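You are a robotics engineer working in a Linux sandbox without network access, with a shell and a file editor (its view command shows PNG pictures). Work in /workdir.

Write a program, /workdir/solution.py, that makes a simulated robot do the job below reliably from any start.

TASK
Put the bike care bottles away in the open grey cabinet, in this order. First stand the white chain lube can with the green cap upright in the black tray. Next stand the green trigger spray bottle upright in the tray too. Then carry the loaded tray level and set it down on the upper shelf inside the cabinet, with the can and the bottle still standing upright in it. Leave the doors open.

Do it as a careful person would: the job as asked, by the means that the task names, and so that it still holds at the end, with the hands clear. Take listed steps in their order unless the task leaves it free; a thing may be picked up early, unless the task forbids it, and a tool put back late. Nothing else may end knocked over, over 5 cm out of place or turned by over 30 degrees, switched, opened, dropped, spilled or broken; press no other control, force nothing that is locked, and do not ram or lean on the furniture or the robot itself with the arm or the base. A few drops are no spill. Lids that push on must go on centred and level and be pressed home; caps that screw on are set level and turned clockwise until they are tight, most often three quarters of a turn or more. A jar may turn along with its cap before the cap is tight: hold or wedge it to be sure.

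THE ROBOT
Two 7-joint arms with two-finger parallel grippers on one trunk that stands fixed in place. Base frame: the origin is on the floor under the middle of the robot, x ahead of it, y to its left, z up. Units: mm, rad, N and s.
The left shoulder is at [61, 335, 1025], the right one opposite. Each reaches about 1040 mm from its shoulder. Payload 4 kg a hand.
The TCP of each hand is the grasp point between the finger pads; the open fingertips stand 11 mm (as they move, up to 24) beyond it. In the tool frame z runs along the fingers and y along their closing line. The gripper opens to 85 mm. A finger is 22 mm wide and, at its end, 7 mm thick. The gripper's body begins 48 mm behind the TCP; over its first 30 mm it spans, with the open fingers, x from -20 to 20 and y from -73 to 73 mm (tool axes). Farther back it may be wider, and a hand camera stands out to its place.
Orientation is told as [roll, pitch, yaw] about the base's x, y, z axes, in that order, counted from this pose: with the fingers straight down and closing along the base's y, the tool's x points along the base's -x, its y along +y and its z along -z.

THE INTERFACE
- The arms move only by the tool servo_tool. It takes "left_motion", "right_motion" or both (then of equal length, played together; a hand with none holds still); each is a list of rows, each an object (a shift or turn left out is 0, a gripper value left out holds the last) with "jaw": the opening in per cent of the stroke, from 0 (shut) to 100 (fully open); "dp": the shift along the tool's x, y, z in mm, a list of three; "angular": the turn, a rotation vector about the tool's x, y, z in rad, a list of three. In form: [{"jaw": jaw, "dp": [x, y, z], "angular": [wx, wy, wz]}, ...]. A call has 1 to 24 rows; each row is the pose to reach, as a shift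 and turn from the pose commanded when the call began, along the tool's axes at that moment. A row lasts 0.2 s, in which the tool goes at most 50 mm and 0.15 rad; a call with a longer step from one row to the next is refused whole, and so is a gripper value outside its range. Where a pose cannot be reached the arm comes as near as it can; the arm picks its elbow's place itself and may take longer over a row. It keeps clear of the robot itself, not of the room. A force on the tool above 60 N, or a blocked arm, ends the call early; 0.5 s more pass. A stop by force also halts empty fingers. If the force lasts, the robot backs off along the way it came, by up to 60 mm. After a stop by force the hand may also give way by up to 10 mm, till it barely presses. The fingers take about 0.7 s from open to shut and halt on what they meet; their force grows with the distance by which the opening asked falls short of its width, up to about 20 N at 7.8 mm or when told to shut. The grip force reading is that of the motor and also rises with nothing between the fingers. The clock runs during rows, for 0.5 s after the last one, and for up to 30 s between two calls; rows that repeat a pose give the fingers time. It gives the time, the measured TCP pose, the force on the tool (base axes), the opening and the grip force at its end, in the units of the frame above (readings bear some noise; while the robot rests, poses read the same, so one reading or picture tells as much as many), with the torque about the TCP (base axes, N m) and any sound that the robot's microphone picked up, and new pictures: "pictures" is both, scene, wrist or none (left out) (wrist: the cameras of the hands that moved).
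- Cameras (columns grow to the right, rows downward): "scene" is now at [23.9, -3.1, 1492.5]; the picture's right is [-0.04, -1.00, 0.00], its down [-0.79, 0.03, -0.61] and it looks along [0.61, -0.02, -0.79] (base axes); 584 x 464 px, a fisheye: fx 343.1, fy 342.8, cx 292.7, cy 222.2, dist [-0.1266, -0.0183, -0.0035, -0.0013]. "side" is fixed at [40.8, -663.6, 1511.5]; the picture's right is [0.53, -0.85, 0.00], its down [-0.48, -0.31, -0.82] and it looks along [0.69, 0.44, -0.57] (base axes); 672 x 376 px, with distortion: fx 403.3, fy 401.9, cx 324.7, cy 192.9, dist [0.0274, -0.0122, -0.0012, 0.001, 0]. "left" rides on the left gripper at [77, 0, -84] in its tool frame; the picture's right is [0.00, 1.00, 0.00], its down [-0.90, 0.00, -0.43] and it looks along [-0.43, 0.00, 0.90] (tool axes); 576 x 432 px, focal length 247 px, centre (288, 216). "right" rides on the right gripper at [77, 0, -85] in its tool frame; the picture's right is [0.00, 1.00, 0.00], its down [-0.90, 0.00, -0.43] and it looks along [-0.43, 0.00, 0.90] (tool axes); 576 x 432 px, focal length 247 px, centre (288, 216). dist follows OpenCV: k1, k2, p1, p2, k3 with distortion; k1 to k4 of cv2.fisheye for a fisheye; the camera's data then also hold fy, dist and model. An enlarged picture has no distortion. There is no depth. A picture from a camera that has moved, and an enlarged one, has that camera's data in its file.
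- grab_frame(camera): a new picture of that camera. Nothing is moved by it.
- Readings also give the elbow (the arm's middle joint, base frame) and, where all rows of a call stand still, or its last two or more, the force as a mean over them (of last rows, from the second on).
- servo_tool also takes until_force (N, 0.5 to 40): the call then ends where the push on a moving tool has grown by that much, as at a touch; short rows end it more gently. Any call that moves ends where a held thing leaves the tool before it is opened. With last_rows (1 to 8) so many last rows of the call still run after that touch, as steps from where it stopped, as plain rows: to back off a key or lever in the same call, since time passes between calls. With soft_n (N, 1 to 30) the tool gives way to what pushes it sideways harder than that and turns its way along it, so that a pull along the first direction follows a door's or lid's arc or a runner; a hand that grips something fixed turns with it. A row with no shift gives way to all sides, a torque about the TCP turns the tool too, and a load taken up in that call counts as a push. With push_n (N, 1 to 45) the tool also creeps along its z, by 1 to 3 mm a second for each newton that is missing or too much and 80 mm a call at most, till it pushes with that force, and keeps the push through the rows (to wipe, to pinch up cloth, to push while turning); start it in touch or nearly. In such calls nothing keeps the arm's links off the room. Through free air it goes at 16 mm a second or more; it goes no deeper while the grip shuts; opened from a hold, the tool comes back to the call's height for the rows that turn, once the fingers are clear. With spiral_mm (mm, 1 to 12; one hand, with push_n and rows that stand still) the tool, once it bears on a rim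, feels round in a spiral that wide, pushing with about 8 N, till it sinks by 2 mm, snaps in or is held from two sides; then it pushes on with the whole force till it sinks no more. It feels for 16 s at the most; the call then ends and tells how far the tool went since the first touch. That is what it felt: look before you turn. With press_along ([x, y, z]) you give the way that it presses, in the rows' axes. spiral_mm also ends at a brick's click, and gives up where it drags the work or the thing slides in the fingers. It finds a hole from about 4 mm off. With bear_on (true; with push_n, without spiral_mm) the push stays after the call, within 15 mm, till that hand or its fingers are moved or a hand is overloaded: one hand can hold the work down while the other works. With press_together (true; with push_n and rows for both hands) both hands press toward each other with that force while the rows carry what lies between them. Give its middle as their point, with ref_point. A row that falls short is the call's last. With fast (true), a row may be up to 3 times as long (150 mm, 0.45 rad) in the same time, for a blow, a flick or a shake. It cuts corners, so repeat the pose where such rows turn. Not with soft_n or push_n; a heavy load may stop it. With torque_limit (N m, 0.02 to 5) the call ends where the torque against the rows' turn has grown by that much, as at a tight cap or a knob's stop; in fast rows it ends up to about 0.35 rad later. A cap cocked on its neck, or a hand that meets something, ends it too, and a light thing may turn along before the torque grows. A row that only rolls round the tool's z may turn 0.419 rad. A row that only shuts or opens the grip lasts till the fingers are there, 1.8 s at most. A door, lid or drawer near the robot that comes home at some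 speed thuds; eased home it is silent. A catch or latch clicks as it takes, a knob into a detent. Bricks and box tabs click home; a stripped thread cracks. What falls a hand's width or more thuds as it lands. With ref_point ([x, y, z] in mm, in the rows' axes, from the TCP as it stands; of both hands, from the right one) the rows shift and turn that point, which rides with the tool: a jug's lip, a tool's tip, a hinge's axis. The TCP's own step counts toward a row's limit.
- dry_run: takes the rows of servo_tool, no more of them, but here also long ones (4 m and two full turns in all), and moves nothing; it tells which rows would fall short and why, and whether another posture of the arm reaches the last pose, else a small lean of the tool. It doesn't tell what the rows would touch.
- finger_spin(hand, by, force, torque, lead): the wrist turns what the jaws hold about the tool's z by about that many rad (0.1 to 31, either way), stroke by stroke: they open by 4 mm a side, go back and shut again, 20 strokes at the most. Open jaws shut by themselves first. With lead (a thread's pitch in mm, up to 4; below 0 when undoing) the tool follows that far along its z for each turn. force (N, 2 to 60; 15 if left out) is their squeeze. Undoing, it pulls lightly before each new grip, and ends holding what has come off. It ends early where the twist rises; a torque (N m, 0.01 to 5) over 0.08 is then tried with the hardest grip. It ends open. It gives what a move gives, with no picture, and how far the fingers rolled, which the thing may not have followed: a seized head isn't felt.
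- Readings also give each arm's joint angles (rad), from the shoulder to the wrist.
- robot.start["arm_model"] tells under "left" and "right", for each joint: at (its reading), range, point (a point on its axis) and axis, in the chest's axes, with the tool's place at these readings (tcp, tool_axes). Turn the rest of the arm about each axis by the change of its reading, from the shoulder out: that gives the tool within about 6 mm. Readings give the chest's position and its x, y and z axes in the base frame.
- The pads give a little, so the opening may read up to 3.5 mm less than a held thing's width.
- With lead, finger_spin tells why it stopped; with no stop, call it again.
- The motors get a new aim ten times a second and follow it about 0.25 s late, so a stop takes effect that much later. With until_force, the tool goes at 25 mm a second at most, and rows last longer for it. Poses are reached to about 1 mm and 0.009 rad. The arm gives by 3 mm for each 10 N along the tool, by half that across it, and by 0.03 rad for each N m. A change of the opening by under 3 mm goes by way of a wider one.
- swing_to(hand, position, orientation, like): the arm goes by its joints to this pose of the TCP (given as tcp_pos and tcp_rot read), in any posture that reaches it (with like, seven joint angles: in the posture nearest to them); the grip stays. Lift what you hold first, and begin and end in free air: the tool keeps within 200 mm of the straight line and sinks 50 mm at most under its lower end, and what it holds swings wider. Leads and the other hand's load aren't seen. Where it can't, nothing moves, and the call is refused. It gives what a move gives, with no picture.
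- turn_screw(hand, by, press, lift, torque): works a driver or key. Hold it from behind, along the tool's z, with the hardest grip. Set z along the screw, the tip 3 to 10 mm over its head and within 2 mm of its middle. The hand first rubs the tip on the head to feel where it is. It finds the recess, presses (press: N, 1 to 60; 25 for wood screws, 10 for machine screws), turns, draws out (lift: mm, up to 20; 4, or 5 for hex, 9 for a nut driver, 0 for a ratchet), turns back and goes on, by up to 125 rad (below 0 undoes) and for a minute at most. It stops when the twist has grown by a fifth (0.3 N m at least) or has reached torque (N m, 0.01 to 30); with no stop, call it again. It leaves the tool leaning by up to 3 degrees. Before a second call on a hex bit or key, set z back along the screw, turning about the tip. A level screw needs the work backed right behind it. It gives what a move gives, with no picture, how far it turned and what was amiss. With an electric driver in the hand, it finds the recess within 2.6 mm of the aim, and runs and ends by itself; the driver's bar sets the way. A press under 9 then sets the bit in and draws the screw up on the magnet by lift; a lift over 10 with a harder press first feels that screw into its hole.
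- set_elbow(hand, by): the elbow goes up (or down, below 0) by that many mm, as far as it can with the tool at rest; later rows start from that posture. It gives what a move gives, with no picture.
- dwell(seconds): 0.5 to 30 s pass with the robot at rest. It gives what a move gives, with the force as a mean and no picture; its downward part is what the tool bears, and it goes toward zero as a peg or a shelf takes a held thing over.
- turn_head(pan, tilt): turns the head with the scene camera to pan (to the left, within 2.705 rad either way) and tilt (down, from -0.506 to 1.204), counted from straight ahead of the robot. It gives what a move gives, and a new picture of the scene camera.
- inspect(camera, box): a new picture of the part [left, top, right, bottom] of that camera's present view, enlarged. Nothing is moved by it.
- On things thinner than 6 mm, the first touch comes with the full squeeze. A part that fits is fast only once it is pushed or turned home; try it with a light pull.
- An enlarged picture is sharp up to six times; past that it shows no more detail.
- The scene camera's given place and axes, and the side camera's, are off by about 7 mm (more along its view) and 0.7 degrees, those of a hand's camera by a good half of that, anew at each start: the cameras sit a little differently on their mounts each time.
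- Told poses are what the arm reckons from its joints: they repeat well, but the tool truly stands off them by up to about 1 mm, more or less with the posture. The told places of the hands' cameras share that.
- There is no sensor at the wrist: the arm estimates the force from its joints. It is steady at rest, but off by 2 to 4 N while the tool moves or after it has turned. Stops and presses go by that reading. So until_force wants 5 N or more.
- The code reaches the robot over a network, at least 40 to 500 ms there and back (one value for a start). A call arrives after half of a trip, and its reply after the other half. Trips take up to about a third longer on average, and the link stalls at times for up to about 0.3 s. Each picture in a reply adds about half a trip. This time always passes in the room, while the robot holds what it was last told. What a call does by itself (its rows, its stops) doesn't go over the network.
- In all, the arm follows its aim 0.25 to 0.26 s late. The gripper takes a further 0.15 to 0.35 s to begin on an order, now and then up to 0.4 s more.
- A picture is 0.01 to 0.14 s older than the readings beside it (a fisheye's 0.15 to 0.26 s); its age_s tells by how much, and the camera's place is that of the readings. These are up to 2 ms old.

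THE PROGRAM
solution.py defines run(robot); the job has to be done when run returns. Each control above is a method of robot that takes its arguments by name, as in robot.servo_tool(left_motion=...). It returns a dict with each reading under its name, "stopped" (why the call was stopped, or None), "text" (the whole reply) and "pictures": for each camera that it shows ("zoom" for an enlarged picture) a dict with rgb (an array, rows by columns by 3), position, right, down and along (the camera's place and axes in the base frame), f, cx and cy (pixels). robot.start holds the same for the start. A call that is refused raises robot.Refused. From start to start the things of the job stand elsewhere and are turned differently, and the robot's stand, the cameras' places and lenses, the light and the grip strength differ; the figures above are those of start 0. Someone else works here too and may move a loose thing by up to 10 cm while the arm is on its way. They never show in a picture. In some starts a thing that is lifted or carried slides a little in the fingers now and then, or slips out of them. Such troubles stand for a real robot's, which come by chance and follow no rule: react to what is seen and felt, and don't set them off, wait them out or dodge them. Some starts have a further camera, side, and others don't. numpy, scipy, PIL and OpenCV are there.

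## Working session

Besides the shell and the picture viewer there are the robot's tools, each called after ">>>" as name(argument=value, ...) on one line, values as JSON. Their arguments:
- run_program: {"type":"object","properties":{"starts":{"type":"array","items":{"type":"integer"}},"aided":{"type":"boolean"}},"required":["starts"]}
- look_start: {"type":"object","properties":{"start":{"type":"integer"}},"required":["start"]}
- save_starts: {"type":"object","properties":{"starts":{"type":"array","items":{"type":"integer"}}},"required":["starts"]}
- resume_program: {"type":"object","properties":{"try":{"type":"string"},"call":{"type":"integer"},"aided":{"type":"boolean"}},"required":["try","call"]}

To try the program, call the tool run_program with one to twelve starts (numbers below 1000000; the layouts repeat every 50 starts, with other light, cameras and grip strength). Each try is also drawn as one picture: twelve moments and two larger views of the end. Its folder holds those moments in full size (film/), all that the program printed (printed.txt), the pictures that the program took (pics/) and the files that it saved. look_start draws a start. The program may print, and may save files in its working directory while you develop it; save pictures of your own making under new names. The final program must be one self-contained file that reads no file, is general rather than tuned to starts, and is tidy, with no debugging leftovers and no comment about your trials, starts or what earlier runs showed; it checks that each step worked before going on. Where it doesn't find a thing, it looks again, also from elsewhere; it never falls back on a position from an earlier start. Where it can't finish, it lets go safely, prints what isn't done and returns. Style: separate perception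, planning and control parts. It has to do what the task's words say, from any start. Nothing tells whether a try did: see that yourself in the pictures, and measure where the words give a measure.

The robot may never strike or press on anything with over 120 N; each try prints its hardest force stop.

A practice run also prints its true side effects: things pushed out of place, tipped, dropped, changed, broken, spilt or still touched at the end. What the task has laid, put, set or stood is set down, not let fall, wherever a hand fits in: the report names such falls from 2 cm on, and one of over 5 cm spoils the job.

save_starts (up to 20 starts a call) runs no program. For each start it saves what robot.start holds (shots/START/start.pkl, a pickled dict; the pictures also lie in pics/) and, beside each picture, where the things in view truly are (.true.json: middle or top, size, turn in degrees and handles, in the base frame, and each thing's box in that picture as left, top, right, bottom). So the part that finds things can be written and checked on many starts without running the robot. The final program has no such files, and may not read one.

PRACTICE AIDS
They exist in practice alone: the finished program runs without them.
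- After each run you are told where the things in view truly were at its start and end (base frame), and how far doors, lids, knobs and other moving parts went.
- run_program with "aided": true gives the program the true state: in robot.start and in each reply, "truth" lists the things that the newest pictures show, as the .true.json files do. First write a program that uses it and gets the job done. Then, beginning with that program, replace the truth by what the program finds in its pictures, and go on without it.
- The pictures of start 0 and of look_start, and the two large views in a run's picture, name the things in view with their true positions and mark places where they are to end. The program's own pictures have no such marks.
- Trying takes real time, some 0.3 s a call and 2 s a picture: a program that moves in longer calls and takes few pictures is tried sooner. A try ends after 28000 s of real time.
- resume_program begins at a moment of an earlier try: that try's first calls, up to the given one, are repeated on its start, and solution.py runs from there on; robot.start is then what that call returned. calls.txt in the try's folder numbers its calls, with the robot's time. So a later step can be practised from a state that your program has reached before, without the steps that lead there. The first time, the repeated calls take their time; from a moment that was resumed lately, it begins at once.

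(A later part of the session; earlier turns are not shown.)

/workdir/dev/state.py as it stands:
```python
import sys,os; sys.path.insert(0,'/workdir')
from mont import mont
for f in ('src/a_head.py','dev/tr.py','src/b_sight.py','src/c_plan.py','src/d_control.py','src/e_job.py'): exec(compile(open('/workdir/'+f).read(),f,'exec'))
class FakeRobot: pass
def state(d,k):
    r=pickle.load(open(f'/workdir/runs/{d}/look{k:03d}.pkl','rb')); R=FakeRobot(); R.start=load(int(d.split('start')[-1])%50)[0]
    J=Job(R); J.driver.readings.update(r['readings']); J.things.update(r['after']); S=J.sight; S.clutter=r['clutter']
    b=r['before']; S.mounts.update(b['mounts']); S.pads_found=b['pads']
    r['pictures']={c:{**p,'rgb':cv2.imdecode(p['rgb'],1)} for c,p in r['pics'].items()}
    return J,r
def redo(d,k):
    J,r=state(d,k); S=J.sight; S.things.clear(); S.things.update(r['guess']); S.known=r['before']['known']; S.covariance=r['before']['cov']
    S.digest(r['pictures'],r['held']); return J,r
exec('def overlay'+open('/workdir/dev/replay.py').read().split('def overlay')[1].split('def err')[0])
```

```bash
cd /workdir && sed -n 300,576p src/c_plan.py
```

```text
            return index, ready, ready, comfort
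        way_in = sampled([backed(tools[index], grips.standoff), tools[index]])
        path, on_way = self.follow(side, ready, way_in, grips.opening, (name, *without), shared)
        comfort = np.minimum(comfort, on_way)
        return tuple(a[comfort > FAIR] for a in (index, ready, path[-1], comfort))

    def rim_distance(self, poses):
        """How far beside the tray each pose is."""
        return length(np.maximum(np.abs(origin(inverse(self.things["tray"]) @ poses)[..., :2]) - TRAY_HALF, 0))

    def hover_poses(self, name, goals, detour):
        """The lifted thing's poses (T, N) from above its start to above the goals, with a detour to the side."""
        first, last = at_height(self.things[name], TOP_Z), at_height(goals, TOP_Z)
        before = last
        if name == "bottle" and length(origin(first) - origin(last)).min() > 40:    # it comes in toward the can
            away = (origin(goals) - origin(self.things["can"])) * [1, 1, 0]
            before = from_parts(origin(last) + unit(away) * np.clip(105 - length(away), 0, 30)[:, None],
                                last[..., :3, :3])
        sideways = np.cross(unit(origin(before) - origin(first)), [0, 0, 1]) * detour
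        middle = shift(*np.moveaxis(sideways, -1, 0)) @ between(first, before, [0.2, 0.8])
        poses = sampled([first, *middle, before, last])
        near = (name != "tray") * np.clip((RIM_BERTH + 30 - self.rim_distance(poses)) / 30, 0, 1)
        return raised(poses, LIFT[name] + near * (RIM_LIFT - LIFT[name]))

    def routes(self, side, name, joints, holds, goals, detour, least):
        """The thing's poses, and the comfort of carrying it from each hold to the goal beside it and letting go."""
        hover, grips = self.hover_poses(name, goals, detour), GRIPS[name]
        poses = np.array(np.broadcast_arrays(self.things[name], *hover, goals))
        inland = -edge_distance(origin(inverse(self.cabinet) @ hover)).max(0)
        free = self.load_comfort(name, hover, self.loose_prisms([name]) + self.fixed[2:5]) + 0.2
        leaving = np.maximum(1 - length(origin(hover) - origin(hover[0])) / 80, 0)
        free += leaving * np.maximum(FAIR + 0.1 - free[0], 0)           # it may start in touch with another thing
        comfort = np.min([self.reach_comfort(side, poses @ holds).min(0), np.maximum(inland / 40, FAIR + 0.05),
                          free.min(0)], 0)
        live = np.flatnonzero(comfort > least)
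        if len(live):
            tools = poses[:, live] @ holds[live]
            path, on_way = self.follow(side, joints[live], tools, grips.width, [name])
            way_out = sampled([tools[-1], backed(tools[-1], grips.standoff)])
            _, on_way_out = self.follow(side, path[-1], way_out, grips.opening, [name])
            comfort[live] = np.minimum(comfort[live], np.minimum(on_way, on_way_out))
        return poses, comfort

    def best_route(self, side, name, joints, holds, goals, costs, least):
        """The best of the paired holds and goals: (its index, its route, its score), or None."""
        best = None
        costs = costs + 0.04 * gap(self.things[name], goals)[1]
        for detour in (0, 70, -70, 140, -140, 220, -220):
            poses, comfort = self.routes(side, name, joints, holds, goals, detour, least)
            score = np.where(comfort > least, comfort - costs - abs(detour) / 2000, -np.inf)
            i = score.argmax()
            if comfort[i] > least and (best is None or score[i] > best[2]):
                best = i, Route(poses[:, i], comfort[i]), score[i]
            if best and best[1].comfort > GOOD:
                break
        return best

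    def transfer(self, name, goals):
        """The best pick from which the thing can be put at one of the goals: (pick, route), or None."""
        grips, options = GRIPS[name], []
        for side in SIDES:
            index, ready, holding, comfort = self.approaches(side, name, grips)
            costs = grips.costs[index] + self.effort(side, ready) + 1 - comfort
            pick, goal = grid(np.arange(len(index)), np.arange(len(goals)))
            costs = costs[pick]
            bound = self.reach_comfort(side, raised(goals[goal], LIFT[name]) @ grips.tools[index[pick]])
            spin = gap(self.things[name], goals)[1][goal]
            variety = 0.15 * np.random.default_rng(self.seed).random(len(pick))
            keep = best_first(bound - costs - 0.04 * spin - variety, 260)
            keep = keep[bound[keep] > FAIR]
            pick, goal = pick[keep], goal[keep]
            found = len(keep) and self.best_route(side, name, holding[pick], grips.tools[index[pick]],
                                                  goals[goal], costs[keep], FAIR)
            if found:
                i, route, score = pick[found[0]], found[1], found[2]
                options.append((score, Pick(side, ready[i], grips.tools[index[i]]),
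                                route._replace(comfort=min(route.comfort, comfort[i]))))
        return max(options, key=lambda option: option[0])[1:] if options else None

    def onward(self, side, name, hold, goals):
        """The route for a thing that is already in the hand, if need be to a goal turned a little; or None."""
        for yaws in ([0], [-7, 7], [-14, 14]):
            ends = np.concatenate([goals @ turn("z", yaw * DEG) for yaw in yaws])
            found = self.best_route(side, name, np.tile(self.joints[side], (len(ends), 1)),
                                    np.tile(hold, (len(ends), 1, 1)), ends, np.zeros(len(ends)), BARE)
            if found:
                return found[1]
        return None

    def stopover(self, name, goals=None):
        """A transfer to a free spot on the top, with goals to one from which they can be reached; or None."""
        x, y, yaw = grid(np.arange(70, 321, 50), np.arange(-300, 301, 50), np.arange(0, 360, 30) * DEG)
        spots = self.cabinet @ placed(x, y, TOP_Z, yaw)
        spots = spots[prism_distance(origin(spots), self.loose_prisms([name])) > 90]
        for _ in range(12):
            plan = self.transfer(name, spots)
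            if not plan:
                break
            spot = plan[1].poses[-1]
            further = plan if goals is None else self.imagining(**{name: spot}).transfer(name, goals)
            if further and further[1].comfort > DECENT:
                return plan
            distance, spin = gap(spot, spots)
            spots = spots[distance + 100 * spin > 110]
        return None

    def stretches(self, name, path):
        """A path cut into stretches, very short ones where the thing would meet the tray's wall if it slid down."""
        path = sampled(path, 5.0, 0.05)
        distance, spin = gap(path[:-1], path[1:])
        foot = foot_balls(name)
        room = (self.rim_distance(path[1:, None] @ shift(*foot[:, :3].T)) - foot[:, 3]).min(-1)
        at_wall = (np.abs(room + 5) < 18) & (name != "tray")
        gone = np.cumsum(np.maximum(distance, 100 * spin) / np.where(at_wall, RIM_STRETCH, STRETCH))
        marks = np.linspace(0, gone[-1], int(gone[-1]) + 2)[1:-1]
        return np.split(path[1:], np.searchsorted(gone, marks) + 1)

    def spot_nearby(self, name):
        """The held thing's pose, made level, above the nearest spot where it can stand on the top or in the tray."""
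        pose, shifts = self.things[name], level_shifts(self.cabinet, 130, 5)
        poses = shift(*shifts.T) @ placed(*origin(pose), yaw_of(pose))
        foot, standing = foot_balls(name), at_height(poses, TOP_Z + TRAY_FLOOR)
        on_top = edge_distance(carried(inverse(self.cabinet) @ standing, foot[:, :3])) + foot[:, 3] < 0
        in_tray = np.abs(carried(inverse(self.things["tray"]) @ standing, foot[:, :3])[..., :2])
        inside = (in_tray + foot[:, 3:] < FLOOR_HALF).all((1, 2))
        room = np.where(inside, self.load_comfort(name, standing, self.loose_prisms([name, "tray"])),
                        self.load_comfort(name, standing, self.loose_prisms([name])))
        return poses[(length(shifts) + 1000 * ~((room > 0.4) & on_top.all(1))).argmin()]

    # ---- carrying the loaded tray

    def balance(self):
        """The x in the tray's frame at which it is pinched: the fingertips come to lie under its centre of mass."""
        places = [origin(inverse(self.things["tray"]) @ self.things[name])[0] for name in WEIGHT]
        return np.average(places, weights=list(WEIGHT.values())) - 4

    def firm_under(self, name, poses):
        """Whether a thing, if it were set down from each of these poses, would stand on the top or the shelf."""
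        x, _, z = origin(inverse(self.cabinet) @ poses).T
        return x > np.where(z > TOP_Z - 100, 0, SHELF_FRONT) + (60 if name == "tray" else 20)

    def tray_ways(self, grips):
        """Likely ways (T, N) for the tray down the cabinet's front and onto the shelf, and a score for each."""
        y, yaw = grid(np.arange(-200, 261, 20), np.arange(-45, 46, 15) * DEG)
        descents = np.array([placed(x - tray_extent(yaw), y, z, yaw) for x, z in DESCENT])
        descents, down = self.promising(descents, grips, 0.25 * np.abs(yaw))
        inset, y, yaw = grid([0, 8], np.arange(-220, 221, 15), np.array([-20, -10, 0, 10, 20, 30, 45]) * DEG)
        x = SHELF_FRONT + inset + tray_extent(yaw)
        entries = np.array([placed(-40, y, SHELF_Z + ENTRY_LIFT, yaw), placed(x - 30, y, SHELF_Z + CARRY_LIFT, yaw),
                            placed(x, y, SHELF_Z + CARRY_LIFT - 3, yaw), placed(x, y, SHELF_Z, yaw)])
        entries, inward = self.promising(entries, grips, 0.6 * np.abs(yaw) + 0.1 * (inset == 0))
        first, second = grid(np.arange(descents.shape[1]), np.arange(entries.shape[1]))
        ways = np.concatenate([descents[:, first], entries[:, second]])
        comfort = np.minimum(down[first], inward[second]).max(-1).min(-1)
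        distance, spin = gap(descents[-1, first], entries[0, second])
        score = comfort - distance / 2500 - 0.1 * spin + 0.03 * np.random.default_rng(self.seed).random(len(comfort))
        return ways[:, comfort > 0], score[comfort > 0]

    def promising(self, stretches, grips, costs):
        """The best of some stretches (T, N) of the tray's way, and a rating for each hand's every grip."""
        stretches = self.cabinet @ stretches
        trays = sampled(list(stretches), 70.0)
        around = [p for i, p in enumerate(self.fixed) if i != SHELF_PRISM] + list(self.posts.values())
        fit = np.minimum(self.load_comfort("tray", trays, around).min(0) + 0.4, 1.0)
        reach = np.stack([self.reach_comfort(side, trays[:, :, None] @ grips[side].tools).min(0) for side in grips], 1)
        rating = np.minimum(reach, fit[:, None, None]) - costs[:, None, None]
        keep = best_first(rating.max(-1).min(-1) + 0.5 * rating.mean(-1).min(-1), 50)
        return stretches[:, keep], rating[keep]

    def carry(self, sides, attempts=24, enough=GOOD):
        """These hands' picks and the tray's route to the shelf, or None."""
        start, grips = self.things["tray"], carry_grips(sides, self.balance())
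        entries = {side: self.approaches(side, "tray", grips[side], LOAD, shared=len(sides) == 2) for side in sides}
        if not all(len(entry[0]) for entry in entries.values()):
            return None
        best, (ways, scores) = None, self.tray_ways(grips)
        for _ in range(min(attempts, len(scores))):
            i = scores.argmax()
            found = self.best_picks([start, raised(start, CARRY_LIFT), *ways[:, i]], grips, entries)
            comfort = found.route.comfort if found else FAIR - 0.1
            if found and (best is None or comfort > best.route.comfort):
                best = found
            if comfort > enough:
                break
            distance, spin = gap(ways[:, i, None], ways)
            scores -= 0.5 * (1 - comfort) * np.exp(-distance / 60 - spin / 0.2).mean(0)     # like ways fare alike
            scores[i] = -np.inf
        return best

    def best_picks(self, poses, grips, entries):
        """The carry with the picks that take the tray through the poses most comfortably, or None."""
        trays, tracks, shared = sampled(poses), [], len(entries) == 2
        for side, (index, ready, holding, comfort) in entries.items():
            tools = trays[:, None] @ grips[side].tools[index]
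            tools = np.concatenate([tools, sampled([tools[-1], backed(tools[-1], CARRY_STANDOFF)])[1:]])
            path, on_way = self.follow(side, holding, tools, TRAY_OPENING, WEIGHT, shared)
            comfort = np.minimum(np.minimum(comfort, on_way), self.links_comfort(side, path[:len(trays)], trays))
            score = comfort - grips[side].costs[index] - 0.5 * self.effort(side, ready)
            keep = [i for i in best_first(score, 8) if comfort[i] > FAIR]
            if not keep:
                return None
            tracks.append(([Pick(side, ready[i], grips[side].tools[index[i]]) for i in keep],
                           comfort[keep], score[keep], *self.arms[side].balls(path[:, keep], TRAY_OPENING)))
        picks, comforts, scores, centres, (radii, *_) = zip(*tracks)
        comfort, score = comforts[0], scores[0]
        if shared:
            left, right = np.broadcast_arrays(centres[0][:, :, None], centres[1][:, None])
            apart = (ball_distance(left, right, radii) - radii).min((0, -1)) / LINK_ROOM
            comfort, score = np.minimum(np.minimum.outer(*comforts), apart), np.add.outer(*scores)
        best = np.unravel_index((comfort + 0.5 * score).argmax(), comfort.shape)
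        if comfort[best] <= FAIR:
            return None
        return Carry([options[i] for options, i in zip(picks, best)], Route(poses, comfort[best]))

    def links_comfort(self, side, path, trays):
        """How well the arm's links keep clear of what stands in the tray, along joint paths (T, N)."""
        centres, radii = self.arms[side].balls(path, TRAY_OPENING)
        links = slice(len(LINK_BALLS) - 2)
        as_at_start = carried((self.things["tray"] @ inverse(trays))[:, None], centres[..., links, :])
        return (prism_distance(as_at_start, self.loose_prisms(["tray"])) - radii[links]).min((0, -1)) / LINK_ROOM

    # ---- where the tray is loaded

    def loading_places(self, sides):
        """Tray poses near the front of the top, the most promising first, and no two much alike."""
        x, y, yaw = grid(np.arange(105, 266, 20), np.arange(-160, 241, 20), np.arange(-30, 46, 15) * DEG)
        places = np.concatenate([self.things["tray"][None], self.cabinet @ placed(x, y, TOP_Z, yaw)])
        local = inverse(self.cabinet) @ places
        balls = thing_balls("tray")
        room = (prism_distance(carried(places, balls[:, :3]), self.loose_prisms(["tray"])) - balls[:, 3]).min(-1)
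        distance, spin = gap(self.things["tray"], places)
        reach = np.min([self.reach_comfort(side, raised(places, CARRY_LIFT)[:, None] @ grips.tools[2:6])
                        for side, grips in carry_grips(sides, 0.0).items()], (0, 2))
        score = (np.minimum(room / 50, reach) - 0.25 * np.abs(yaw_of(local)) - origin(local)[:, 0] / 1000
                 - np.abs(origin(local)[:, 1] - 50) / 1200 - distance / 4000 - 0.03 * spin)
        score[0] += 0.35
        usable = (room > 22) & (reach > FAIR)
        while usable.any():
            place = places[np.where(usable, score, -np.inf).argmax()]
            distance, spin = gap(place, places)
            usable &= distance + 150 * spin > 55
            yield place

    def seats(self, name):
        """The poses in which the can may stand in the tray's far half, or the bottle before it."""
        tray = self.things["tray"]
        if name == "can":
            return tray @ placed(CAN_SEAT, 0, TRAY_FLOOR, np.arange(0, 360, 15) * DEG)
        can_front = origin(inverse(tray) @ self.things["can"])[0] - CAN_RADIUS
        return tray @ placed((can_front - FLOOR_HALF[0]) / 2, 0, TRAY_FLOOR, np.array([0, np.pi]))

    def loading_place(self):
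        """The best tray pose found from which the rest of the job can be done, with both hands if it can; or None."""
        for sides in CARRIERS:
            rated = []
            for place in itertools.islice(self.loading_places(sides), 10):
                rated.append((self.rate_place(place, sides), place))
                if rated[-1][0] > DECENT:
                    break
            comfort, place = max(rated, key=lambda pair: pair[0], default=(0, None))
            if comfort > FAIR:
                return place
        return None

    def rate_place(self, place, sides):
        """The least comfort of bringing the tray to a place, loading it there and carrying it off in these hands."""
        planner, comfort = self, 1.0
        for name in ("tray", *LOAD):
            goals = either_way(place) if name == "tray" else planner.seats(name)
            if name != "tray" or not np.allclose(place, self.things["tray"]):
                plan = planner.transfer(name, goals)
                if not plan and name == "tray":
                    return 0.0
                comfort = min(comfort, plan[1].comfort if plan else FAIR + 0.01)      # it would take a stopover
            planner = planner.imagining(**{name: goals[0]})
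        carry = planner.carry(sides, 12, min(comfort, DECENT))
        return min(comfort, carry.route.comfort) if carry else 0.0
```

```bash
cd /workdir && cat dev/spy.py && cat dev/sim.py && cat dev/all.sh && head -3 runs/037_start115/swings.txt; ls runs | tail -30
```

```text
# dev only: records looks and logs
import pickle,time
np.set_printoptions(precision=1,suppress=True,linewidth=200)
def desc(T,C=np.eye(4)):
    T=inverse(C)@T; return '(%.0f %.0f %.0f %.0f t%.0f)'%(*origin(T),yaw_of(T)/DEG,tilt_of(T)/DEG)
LOG=[]
def log(*a):
    open('log.txt','a').write(' '.join(map(str,a))+'\n')
_digest=Sight.digest
def digest(self,pictures,held):
    d=self.driver; guess=dict(self.things); t=time.process_time()
    before=dict(known=dict(self.known),cov=self.covariance.copy(),mounts=dict(self.mounts),pads=set(self.pads_found))
    _digest(self,pictures,held); LOG.append(0); C=self.things['cabinet']
    pics={c:{**p,'rgb':cv2.imencode('.jpg',p['rgb'],[cv2.IMWRITE_JPEG_QUALITY,97,cv2.IMWRITE_JPEG_SAMPLING_FACTOR,cv2.IMWRITE_JPEG_SAMPLING_FACTOR_444])[1]} for c,p in pictures.items()}
    pickle.dump(dict(pics=pics,guess=guess,after=dict(self.things),held=list(held),before=before,clutter=self.clutter,readings={k:v for k,v in d.readings.items() if k not in('pictures','text','truth')}),open('look%03d.pkl'%len(LOG),'wb'))
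    log('%3d t%.0f %.1fs'%(len(LOG),d.readings['t'],time.process_time()-t),'w %.0f %.0f'%(d.opening('left'),d.opening('right')),*['%s%s%s %.2f'%(n[:3],'*' if n in held else '',desc(self.things[n],C if n!='cabinet' else np.eye(4)),self.support(n)) for n in self.things])
Sight.digest=digest
def wrap(cls,name,show=lambda a,r:''):
    f=getattr(cls,name)
    def g(self,*a,**k):
        if cls is Job: log('>',name,*[x for x in a if isinstance(x,str)])
        t=time.process_time(); r=f(self,*a,**k)
        if cls is not Job: log('  ',name,'%.1fs'%(time.process_time()-t),show(self,a,r))
        return r
    setattr(cls,name,g)
for n in('survey','move','set_aside','take','carry_tray','let_go','withdraw','release','bear'): wrap(Job,n)
wrap(Planner,'loading_place',lambda s,a,r: r is not None and desc(r,s.cabinet))
wrap(Planner,'carry',lambda s,a,r: r and ('%.2f'%r.route.comfort,desc(r.route.poses[-1],s.cabinet)))
wrap(Planner,'transfer',lambda s,a,r: r and (a[0],r[0].side,'%.2f'%r[1].comfort))
_print=print
def print(*a): _print(*a); log('!!',*a)
_check=Job.check_hold
def check(self):
    r=_check(self)
    if abs(r)>4: print('   slid',self.held,'%.0f'%r,'look',len(LOG))
    return r
Job.check_hold=check
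_call=Driver.call
def call(self,control,**k):
    j0={s:self.joints(s) for s in SIDES}
    r=_call(self,control,**k)
    if control=='swing_to':
        j=self.joints(k['hand']); e=length(j-np.array(k['like']))
        open('swings.txt','a').write(' '.join('%.3f'%x for x in [e,*j0[k['hand']],*k['like'],*j])+'\n')
        if e>0.2 or r.get('stopped'): log('   swing off %.2f'%e,k['hand'],'from',np.round(j0[k['hand']],2).tolist(),'like',np.round(k['like'],2).tolist(),'got',np.round(j,2).tolist(),r['text'][:300].replace('\n',' | '))
    if r.get('stopped') and not k.get('until_force'): log('   stopped',control,r['stopped'])
    if 'thud' in r['text'] or 'sound' in r['text']: log('   sound',[l for l in r['text'].split('\n') if 'thud' in l or 'sound' in l])
    return r
Driver.call=call
"""offline kinematic run of the whole job: python dev/sim.py seed starts..."""
exec(open('/workdir/dev/state.py').read())
def clutter_of(s):
    f=f'/tmp/clut{s}.pkl'
    if not os.path.exists(f):
        R=FakeRobot(); R.start=load(s)[0]; S=RealSight(Driver(R)); S.aim_head=lambda:None; S.find_cabinet(); S.find_clutter()
        pickle.dump([(load(s)[1]['cabinet']@inverse(S.things['cabinet'])@p,h,r) for p,h,r in S.clutter],open(f,'wb'))
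    return pickle.load(open(f,'rb'))
RealSight=Sight
class Sight:
    def __init__(self,d): self.driver=d; self.things={}; self.clutter=[]; self.n=0; self.last={}
    def find_cabinet(self): self.things.update(self.driver.robot.world)
    def look(self,held=()):
        self.n+=1; R=self.driver.robot
        for n in WEIGHT:
            if n not in held: self.things[n]=RealSight.resting(self,n,self.things[n])
        if 'bottle' in held and R.align:   # the fingers turn the bottle part of the way
            side=[s for s in SIDES if R.width[s]==60][0]; z=(inverse(self.things['bottle'])@self.driver.pose(side))[:3,2]
            self.things['bottle']=self.things['bottle']@turn('z',R.align*wrapped(np.arctan2(z[1],z[0]),np.pi)); R.align=0
        if R.slips and len(held)==1 and held[0]!='tray' and self.things[held[0]][2,3]>912 and R.rng.random()<0.3:
            n=held[0]; T=self.things; R.slips-=1; f=foot_balls(n); P=R.job.planner()
            def room(pose,tray): return (length(np.maximum(np.abs(carried(inverse(tray)@pose,f[:,:3])[:,:2])-TRAY_HALF,0))-f[:,3]).min()
            inside=(np.abs(carried(inverse(T['tray'])@T[n],f[:,:3])[:,:2])+f[:,3:]<np.array(FLOOR_HALF)+6).all()
            was=self.last.get(n,T[n])
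            if inside: z=904
            elif room(was,T['tray'])<0 and room(T[n],T['tray'])<0: z=934
            else:
                z=900; d=unit((origin(T[n])-origin(was))*[1,1,0]); group=['tray']+[m for m in LOAD if m!=n and R.job.in_tray(m)]
                while room(T[n],T['tray'])<0:
                    for m in group: T[m]=shift(*d)@T[m]
            T[n]=at_height(T[n],min(z,T[n][2,3])); R.moved+=' slip %s %d'%(n,z)
        self.last=dict(self.things)
        if R.mover and self.n>=R.mover[0] and R.mover[1] not in held and not(len(held)>1):
            n=R.mover[1]; T=self.things; J=R.job; C=T['cabinet']
            group=[n]+[m for m in('can','bottle') if n=='tray' and m not in held and J.in_tray(m)]
            if T[n][2,3]>800 and (n=='tray' or not J.in_tray(n)):
                balls=[self.driver.arms[h].balls(self.driver.joints(h),85.) for h in SIDES]
                for _ in range(100):
                    a=R.rng.uniform(0,7); S=shift(*R.rng.uniform(55,95)*np.array([np.cos(a),np.sin(a)])); b=thing_balls(n); p=carried(S@T[n],b[:,:3])
                    if (edge_distance(carried(inverse(C),p))+b[:,3]<-5).all() and (prism_distance(p,[x for m in WEIGHT if m not in group for x in thing_prisms(m,T[m])])-b[:,3]).min()>20 and all((prism_distance(c,[x for m in group for x in thing_prisms(m,S@T[m])])-r).min()>10 for c,r in balls):
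                        for m in group: T[m]=S@T[m]
                        R.moved+=' moved '+'+'.join(group); R.mover=None; break
    resting=RealSight.resting
    def find_clutter(self): self.clutter=self.driver.robot.clutter
    def sees(self,n): return True
    def misses(self,n): return False
class Robot:
    class Refused(Exception): pass
    def __init__(self,s,seed):
        self.start,self.world=load(s); self.clutter=clutter_of(s); self.arms={h:Arm(self.start,h) for h in SIDES}; self.rng=np.random.default_rng(seed*100+s)
        self.q={h:np.array(self.start[h+'_joint angles']) for h in SIDES}; self.width=dict.fromkeys(SIDES,85.); self.swung=0; self.swings=0; self.align=0; self.trail=[]; self.moved=''
        self.mover=(self.rng.integers(3,34),self.rng.choice(['tray','tray','can','bottle'])) if seed>=10 else None
        self.slips=3 if seed>=20 else 0
        if seed%10:
            C=self.world['cabinet']
            for n in WEIGHT:
                for _ in range(200):
                    T=shift(*self.rng.uniform(-70,70,2))@self.world[n]@turn('z',self.rng.normal(0,.4)); b=thing_balls(n); p=carried(T,b[:,:3]); l=carried(inverse(C),p)
                    if (np.abs(l[:,:2]-[225,0])+b[:,3:]<[220,370]).all() and (prism_distance(p,[x for m in WEIGHT if m!=n for x in thing_prisms(m,self.world[m])])-b[:,3]).min()>25: self.world[n]=T; break
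    def reply(self,stopped=None):
        r={'stopped':stopped}
        for h in SIDES:
            T=self.arms[h].forward(self.q[h])[0]; r.update({h+'_tcp_pos':origin(T),h+'_tcp_rot':Rotation.from_matrix(T[:3,:3]@TOOL_DOWN).as_euler('xyz'),h+'_joint angles':self.q[h],h+'_grip_width':self.width[h]})
        return r
    def swing_to(self,hand,position,orientation,like):
        self.swung+=length(self.q[hand]-like); self.swings+=1; self.q[hand]=np.array(like); self.trail.append((hand,self.q[hand])); return self.reply()
    def servo_tool(self,until_force=None,**m):
        for k,rows in m.items():
            h=k[:-7]; a=self.arms[h]; T0=a.forward(self.q[h])[0]
            for r in rows:
                if 'jaw' in r:
                    if r['jaw']==0:
                        n=min(WEIGHT,key=lambda n:prism_distance(origin(T0)[None],thing_prisms(n,self.job.things[n]))[0]); self.width[h]=dict(can=65,bottle=60,tray=6)[n]
                        if n=='bottle': self.align=self.rng.uniform(0,.5)
                    else: self.width[h]=r['jaw']*.85
                else:
                    T=T0@displacement(r['dp'],r['angular'])
                    if until_force and T[2,3]<T0[2,3]+(rows[-1] and (T0@displacement(rows[-1]['dp'],rows[-1]['angular']))[2,3]-T0[2,3])+11.5 and abs(self.job.things[self.job.held][2,3]-(T0[2,3]-T[2,3])-(SHELF_Z if T0[2,3]<800 else TOP_Z+2))<8: hit=True; break
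                    self.q[h]=a.track(self.q[h],T,4)[0]
            else: hit=False
        return self.reply('force' if hit else None)
def simulate(s,seed=0,verbose=False):
    R=Robot(s,seed); J=R.job=Job(R); J.driver.readings.update(R.reply()); notes=[]; t=time.time()
    global print
    keep=print; print=lambda *a:notes.append(' '.join(map(str,a)))
    olds={n:getattr(Planner,n) for n in('carry','transfer','stopover')}; plans=[]
    def spy(n):
        def f(P,*a):
            r=olds[n](P,*a)
            if n=='carry' and len(a)==1: plans.append('carry %.2f %s %s'%(r.route.comfort,'' if len(a[0])==2 else 'ALONE',desc(r.route.poses[-1],P.cabinet)) if r else 'carry -')
            if n=='transfer' and J.picks==[] and sys._getframe(1).f_code.co_name=='move': plans.append('%s %s %.2f'%(a[0],r[0].side[0],r[1].comfort) if r else a[0]+' -')
            if n=='stopover': plans.append('ASIDE '+a[0]+('' if r else ' -'))
            return r
        return f
    for n in olds: setattr(Planner,n,spy(n))
    try: J.do()
    except (Failure,Setback) as e: notes.append('STOP %s'%e)
    finally:
        print=keep
        for n in olds: setattr(Planner,n,olds[n])
    print('%2d %s %3.0fs looks %d swings %d/%.0f'%(s,'ok  ' if not J.undone() else 'FAIL',time.time()-t,J.sight.n,R.swings,R.swung),' | '.join(plans[:9]),R.moved,*[n.replace('Setback: ','')[:38] for n in notes[:4]],flush=True)
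    return J,R
if __name__=='__main__':
    for s in sys.argv[2:]: simulate(int(s),int(sys.argv[1]))
#!/bin/bash
# all.sh SEED: offline sim of all layouts into /tmp/simSEED.txt
export OMP_NUM_THREADS=1 OPENBLAS_NUM_THREADS=1; cd /workdir
python dev/sim.py $1 $(seq 0 2 49) > /tmp/a$1.txt 2>&1 &
python dev/sim.py $1 $(seq 1 2 49) > /tmp/b$1.txt 2>&1; wait
sort -n /tmp/a$1.txt /tmp/b$1.txt | sed 's/swings [0-9/]* //; s/([^)]*)//g; s/looks //' > /tmp/sim$1.txt
echo "seed $1: ok $(grep -c ' ok ' /tmp/sim$1.txt); low carry: $(grep -c 'carry 0.[34]' /tmp/sim$1.txt)"
grep -E 'FAIL|ALONE|ASIDE|no way|no grip|no clear|Error|line ' /tmp/sim$1.txt | cut -c1-230
0.008 0.794 0.394 -0.079 1.105 0.030 1.641 2.278 0.413 0.616 -0.473 1.244 -0.022 1.450 2.063 0.415 0.616 -0.466 1.243 -0.024 1.452 2.065
0.014 0.415 0.616 -0.466 1.243 -0.024 1.452 2.065 0.031 0.837 -0.866 1.383 -0.073 1.258 1.848 0.030 0.841 -0.874 1.382 -0.065 1.258 1.841
0.015 0.030 0.841 -0.874 1.382 -0.065 1.258 1.841 -0.351 1.061 -1.264 1.521 -0.121 1.067 1.630 -0.351 1.061 -1.271 1.522 -0.112 1.066 1.620
032_start118
032_start131
032_start132
032_start135
032_start137
033_start111
033_start113
033_start114
033_start116
033_start135
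033_start137
034_start15
035_start119
035_start120
035_start121
035_start122
035_start123
035_start124
035_start125
035_start126
035_start127
035_start128
035_start129
035_start130
036_start121
037_start115
037_start126
037_start128
037_start165
038_start115
```

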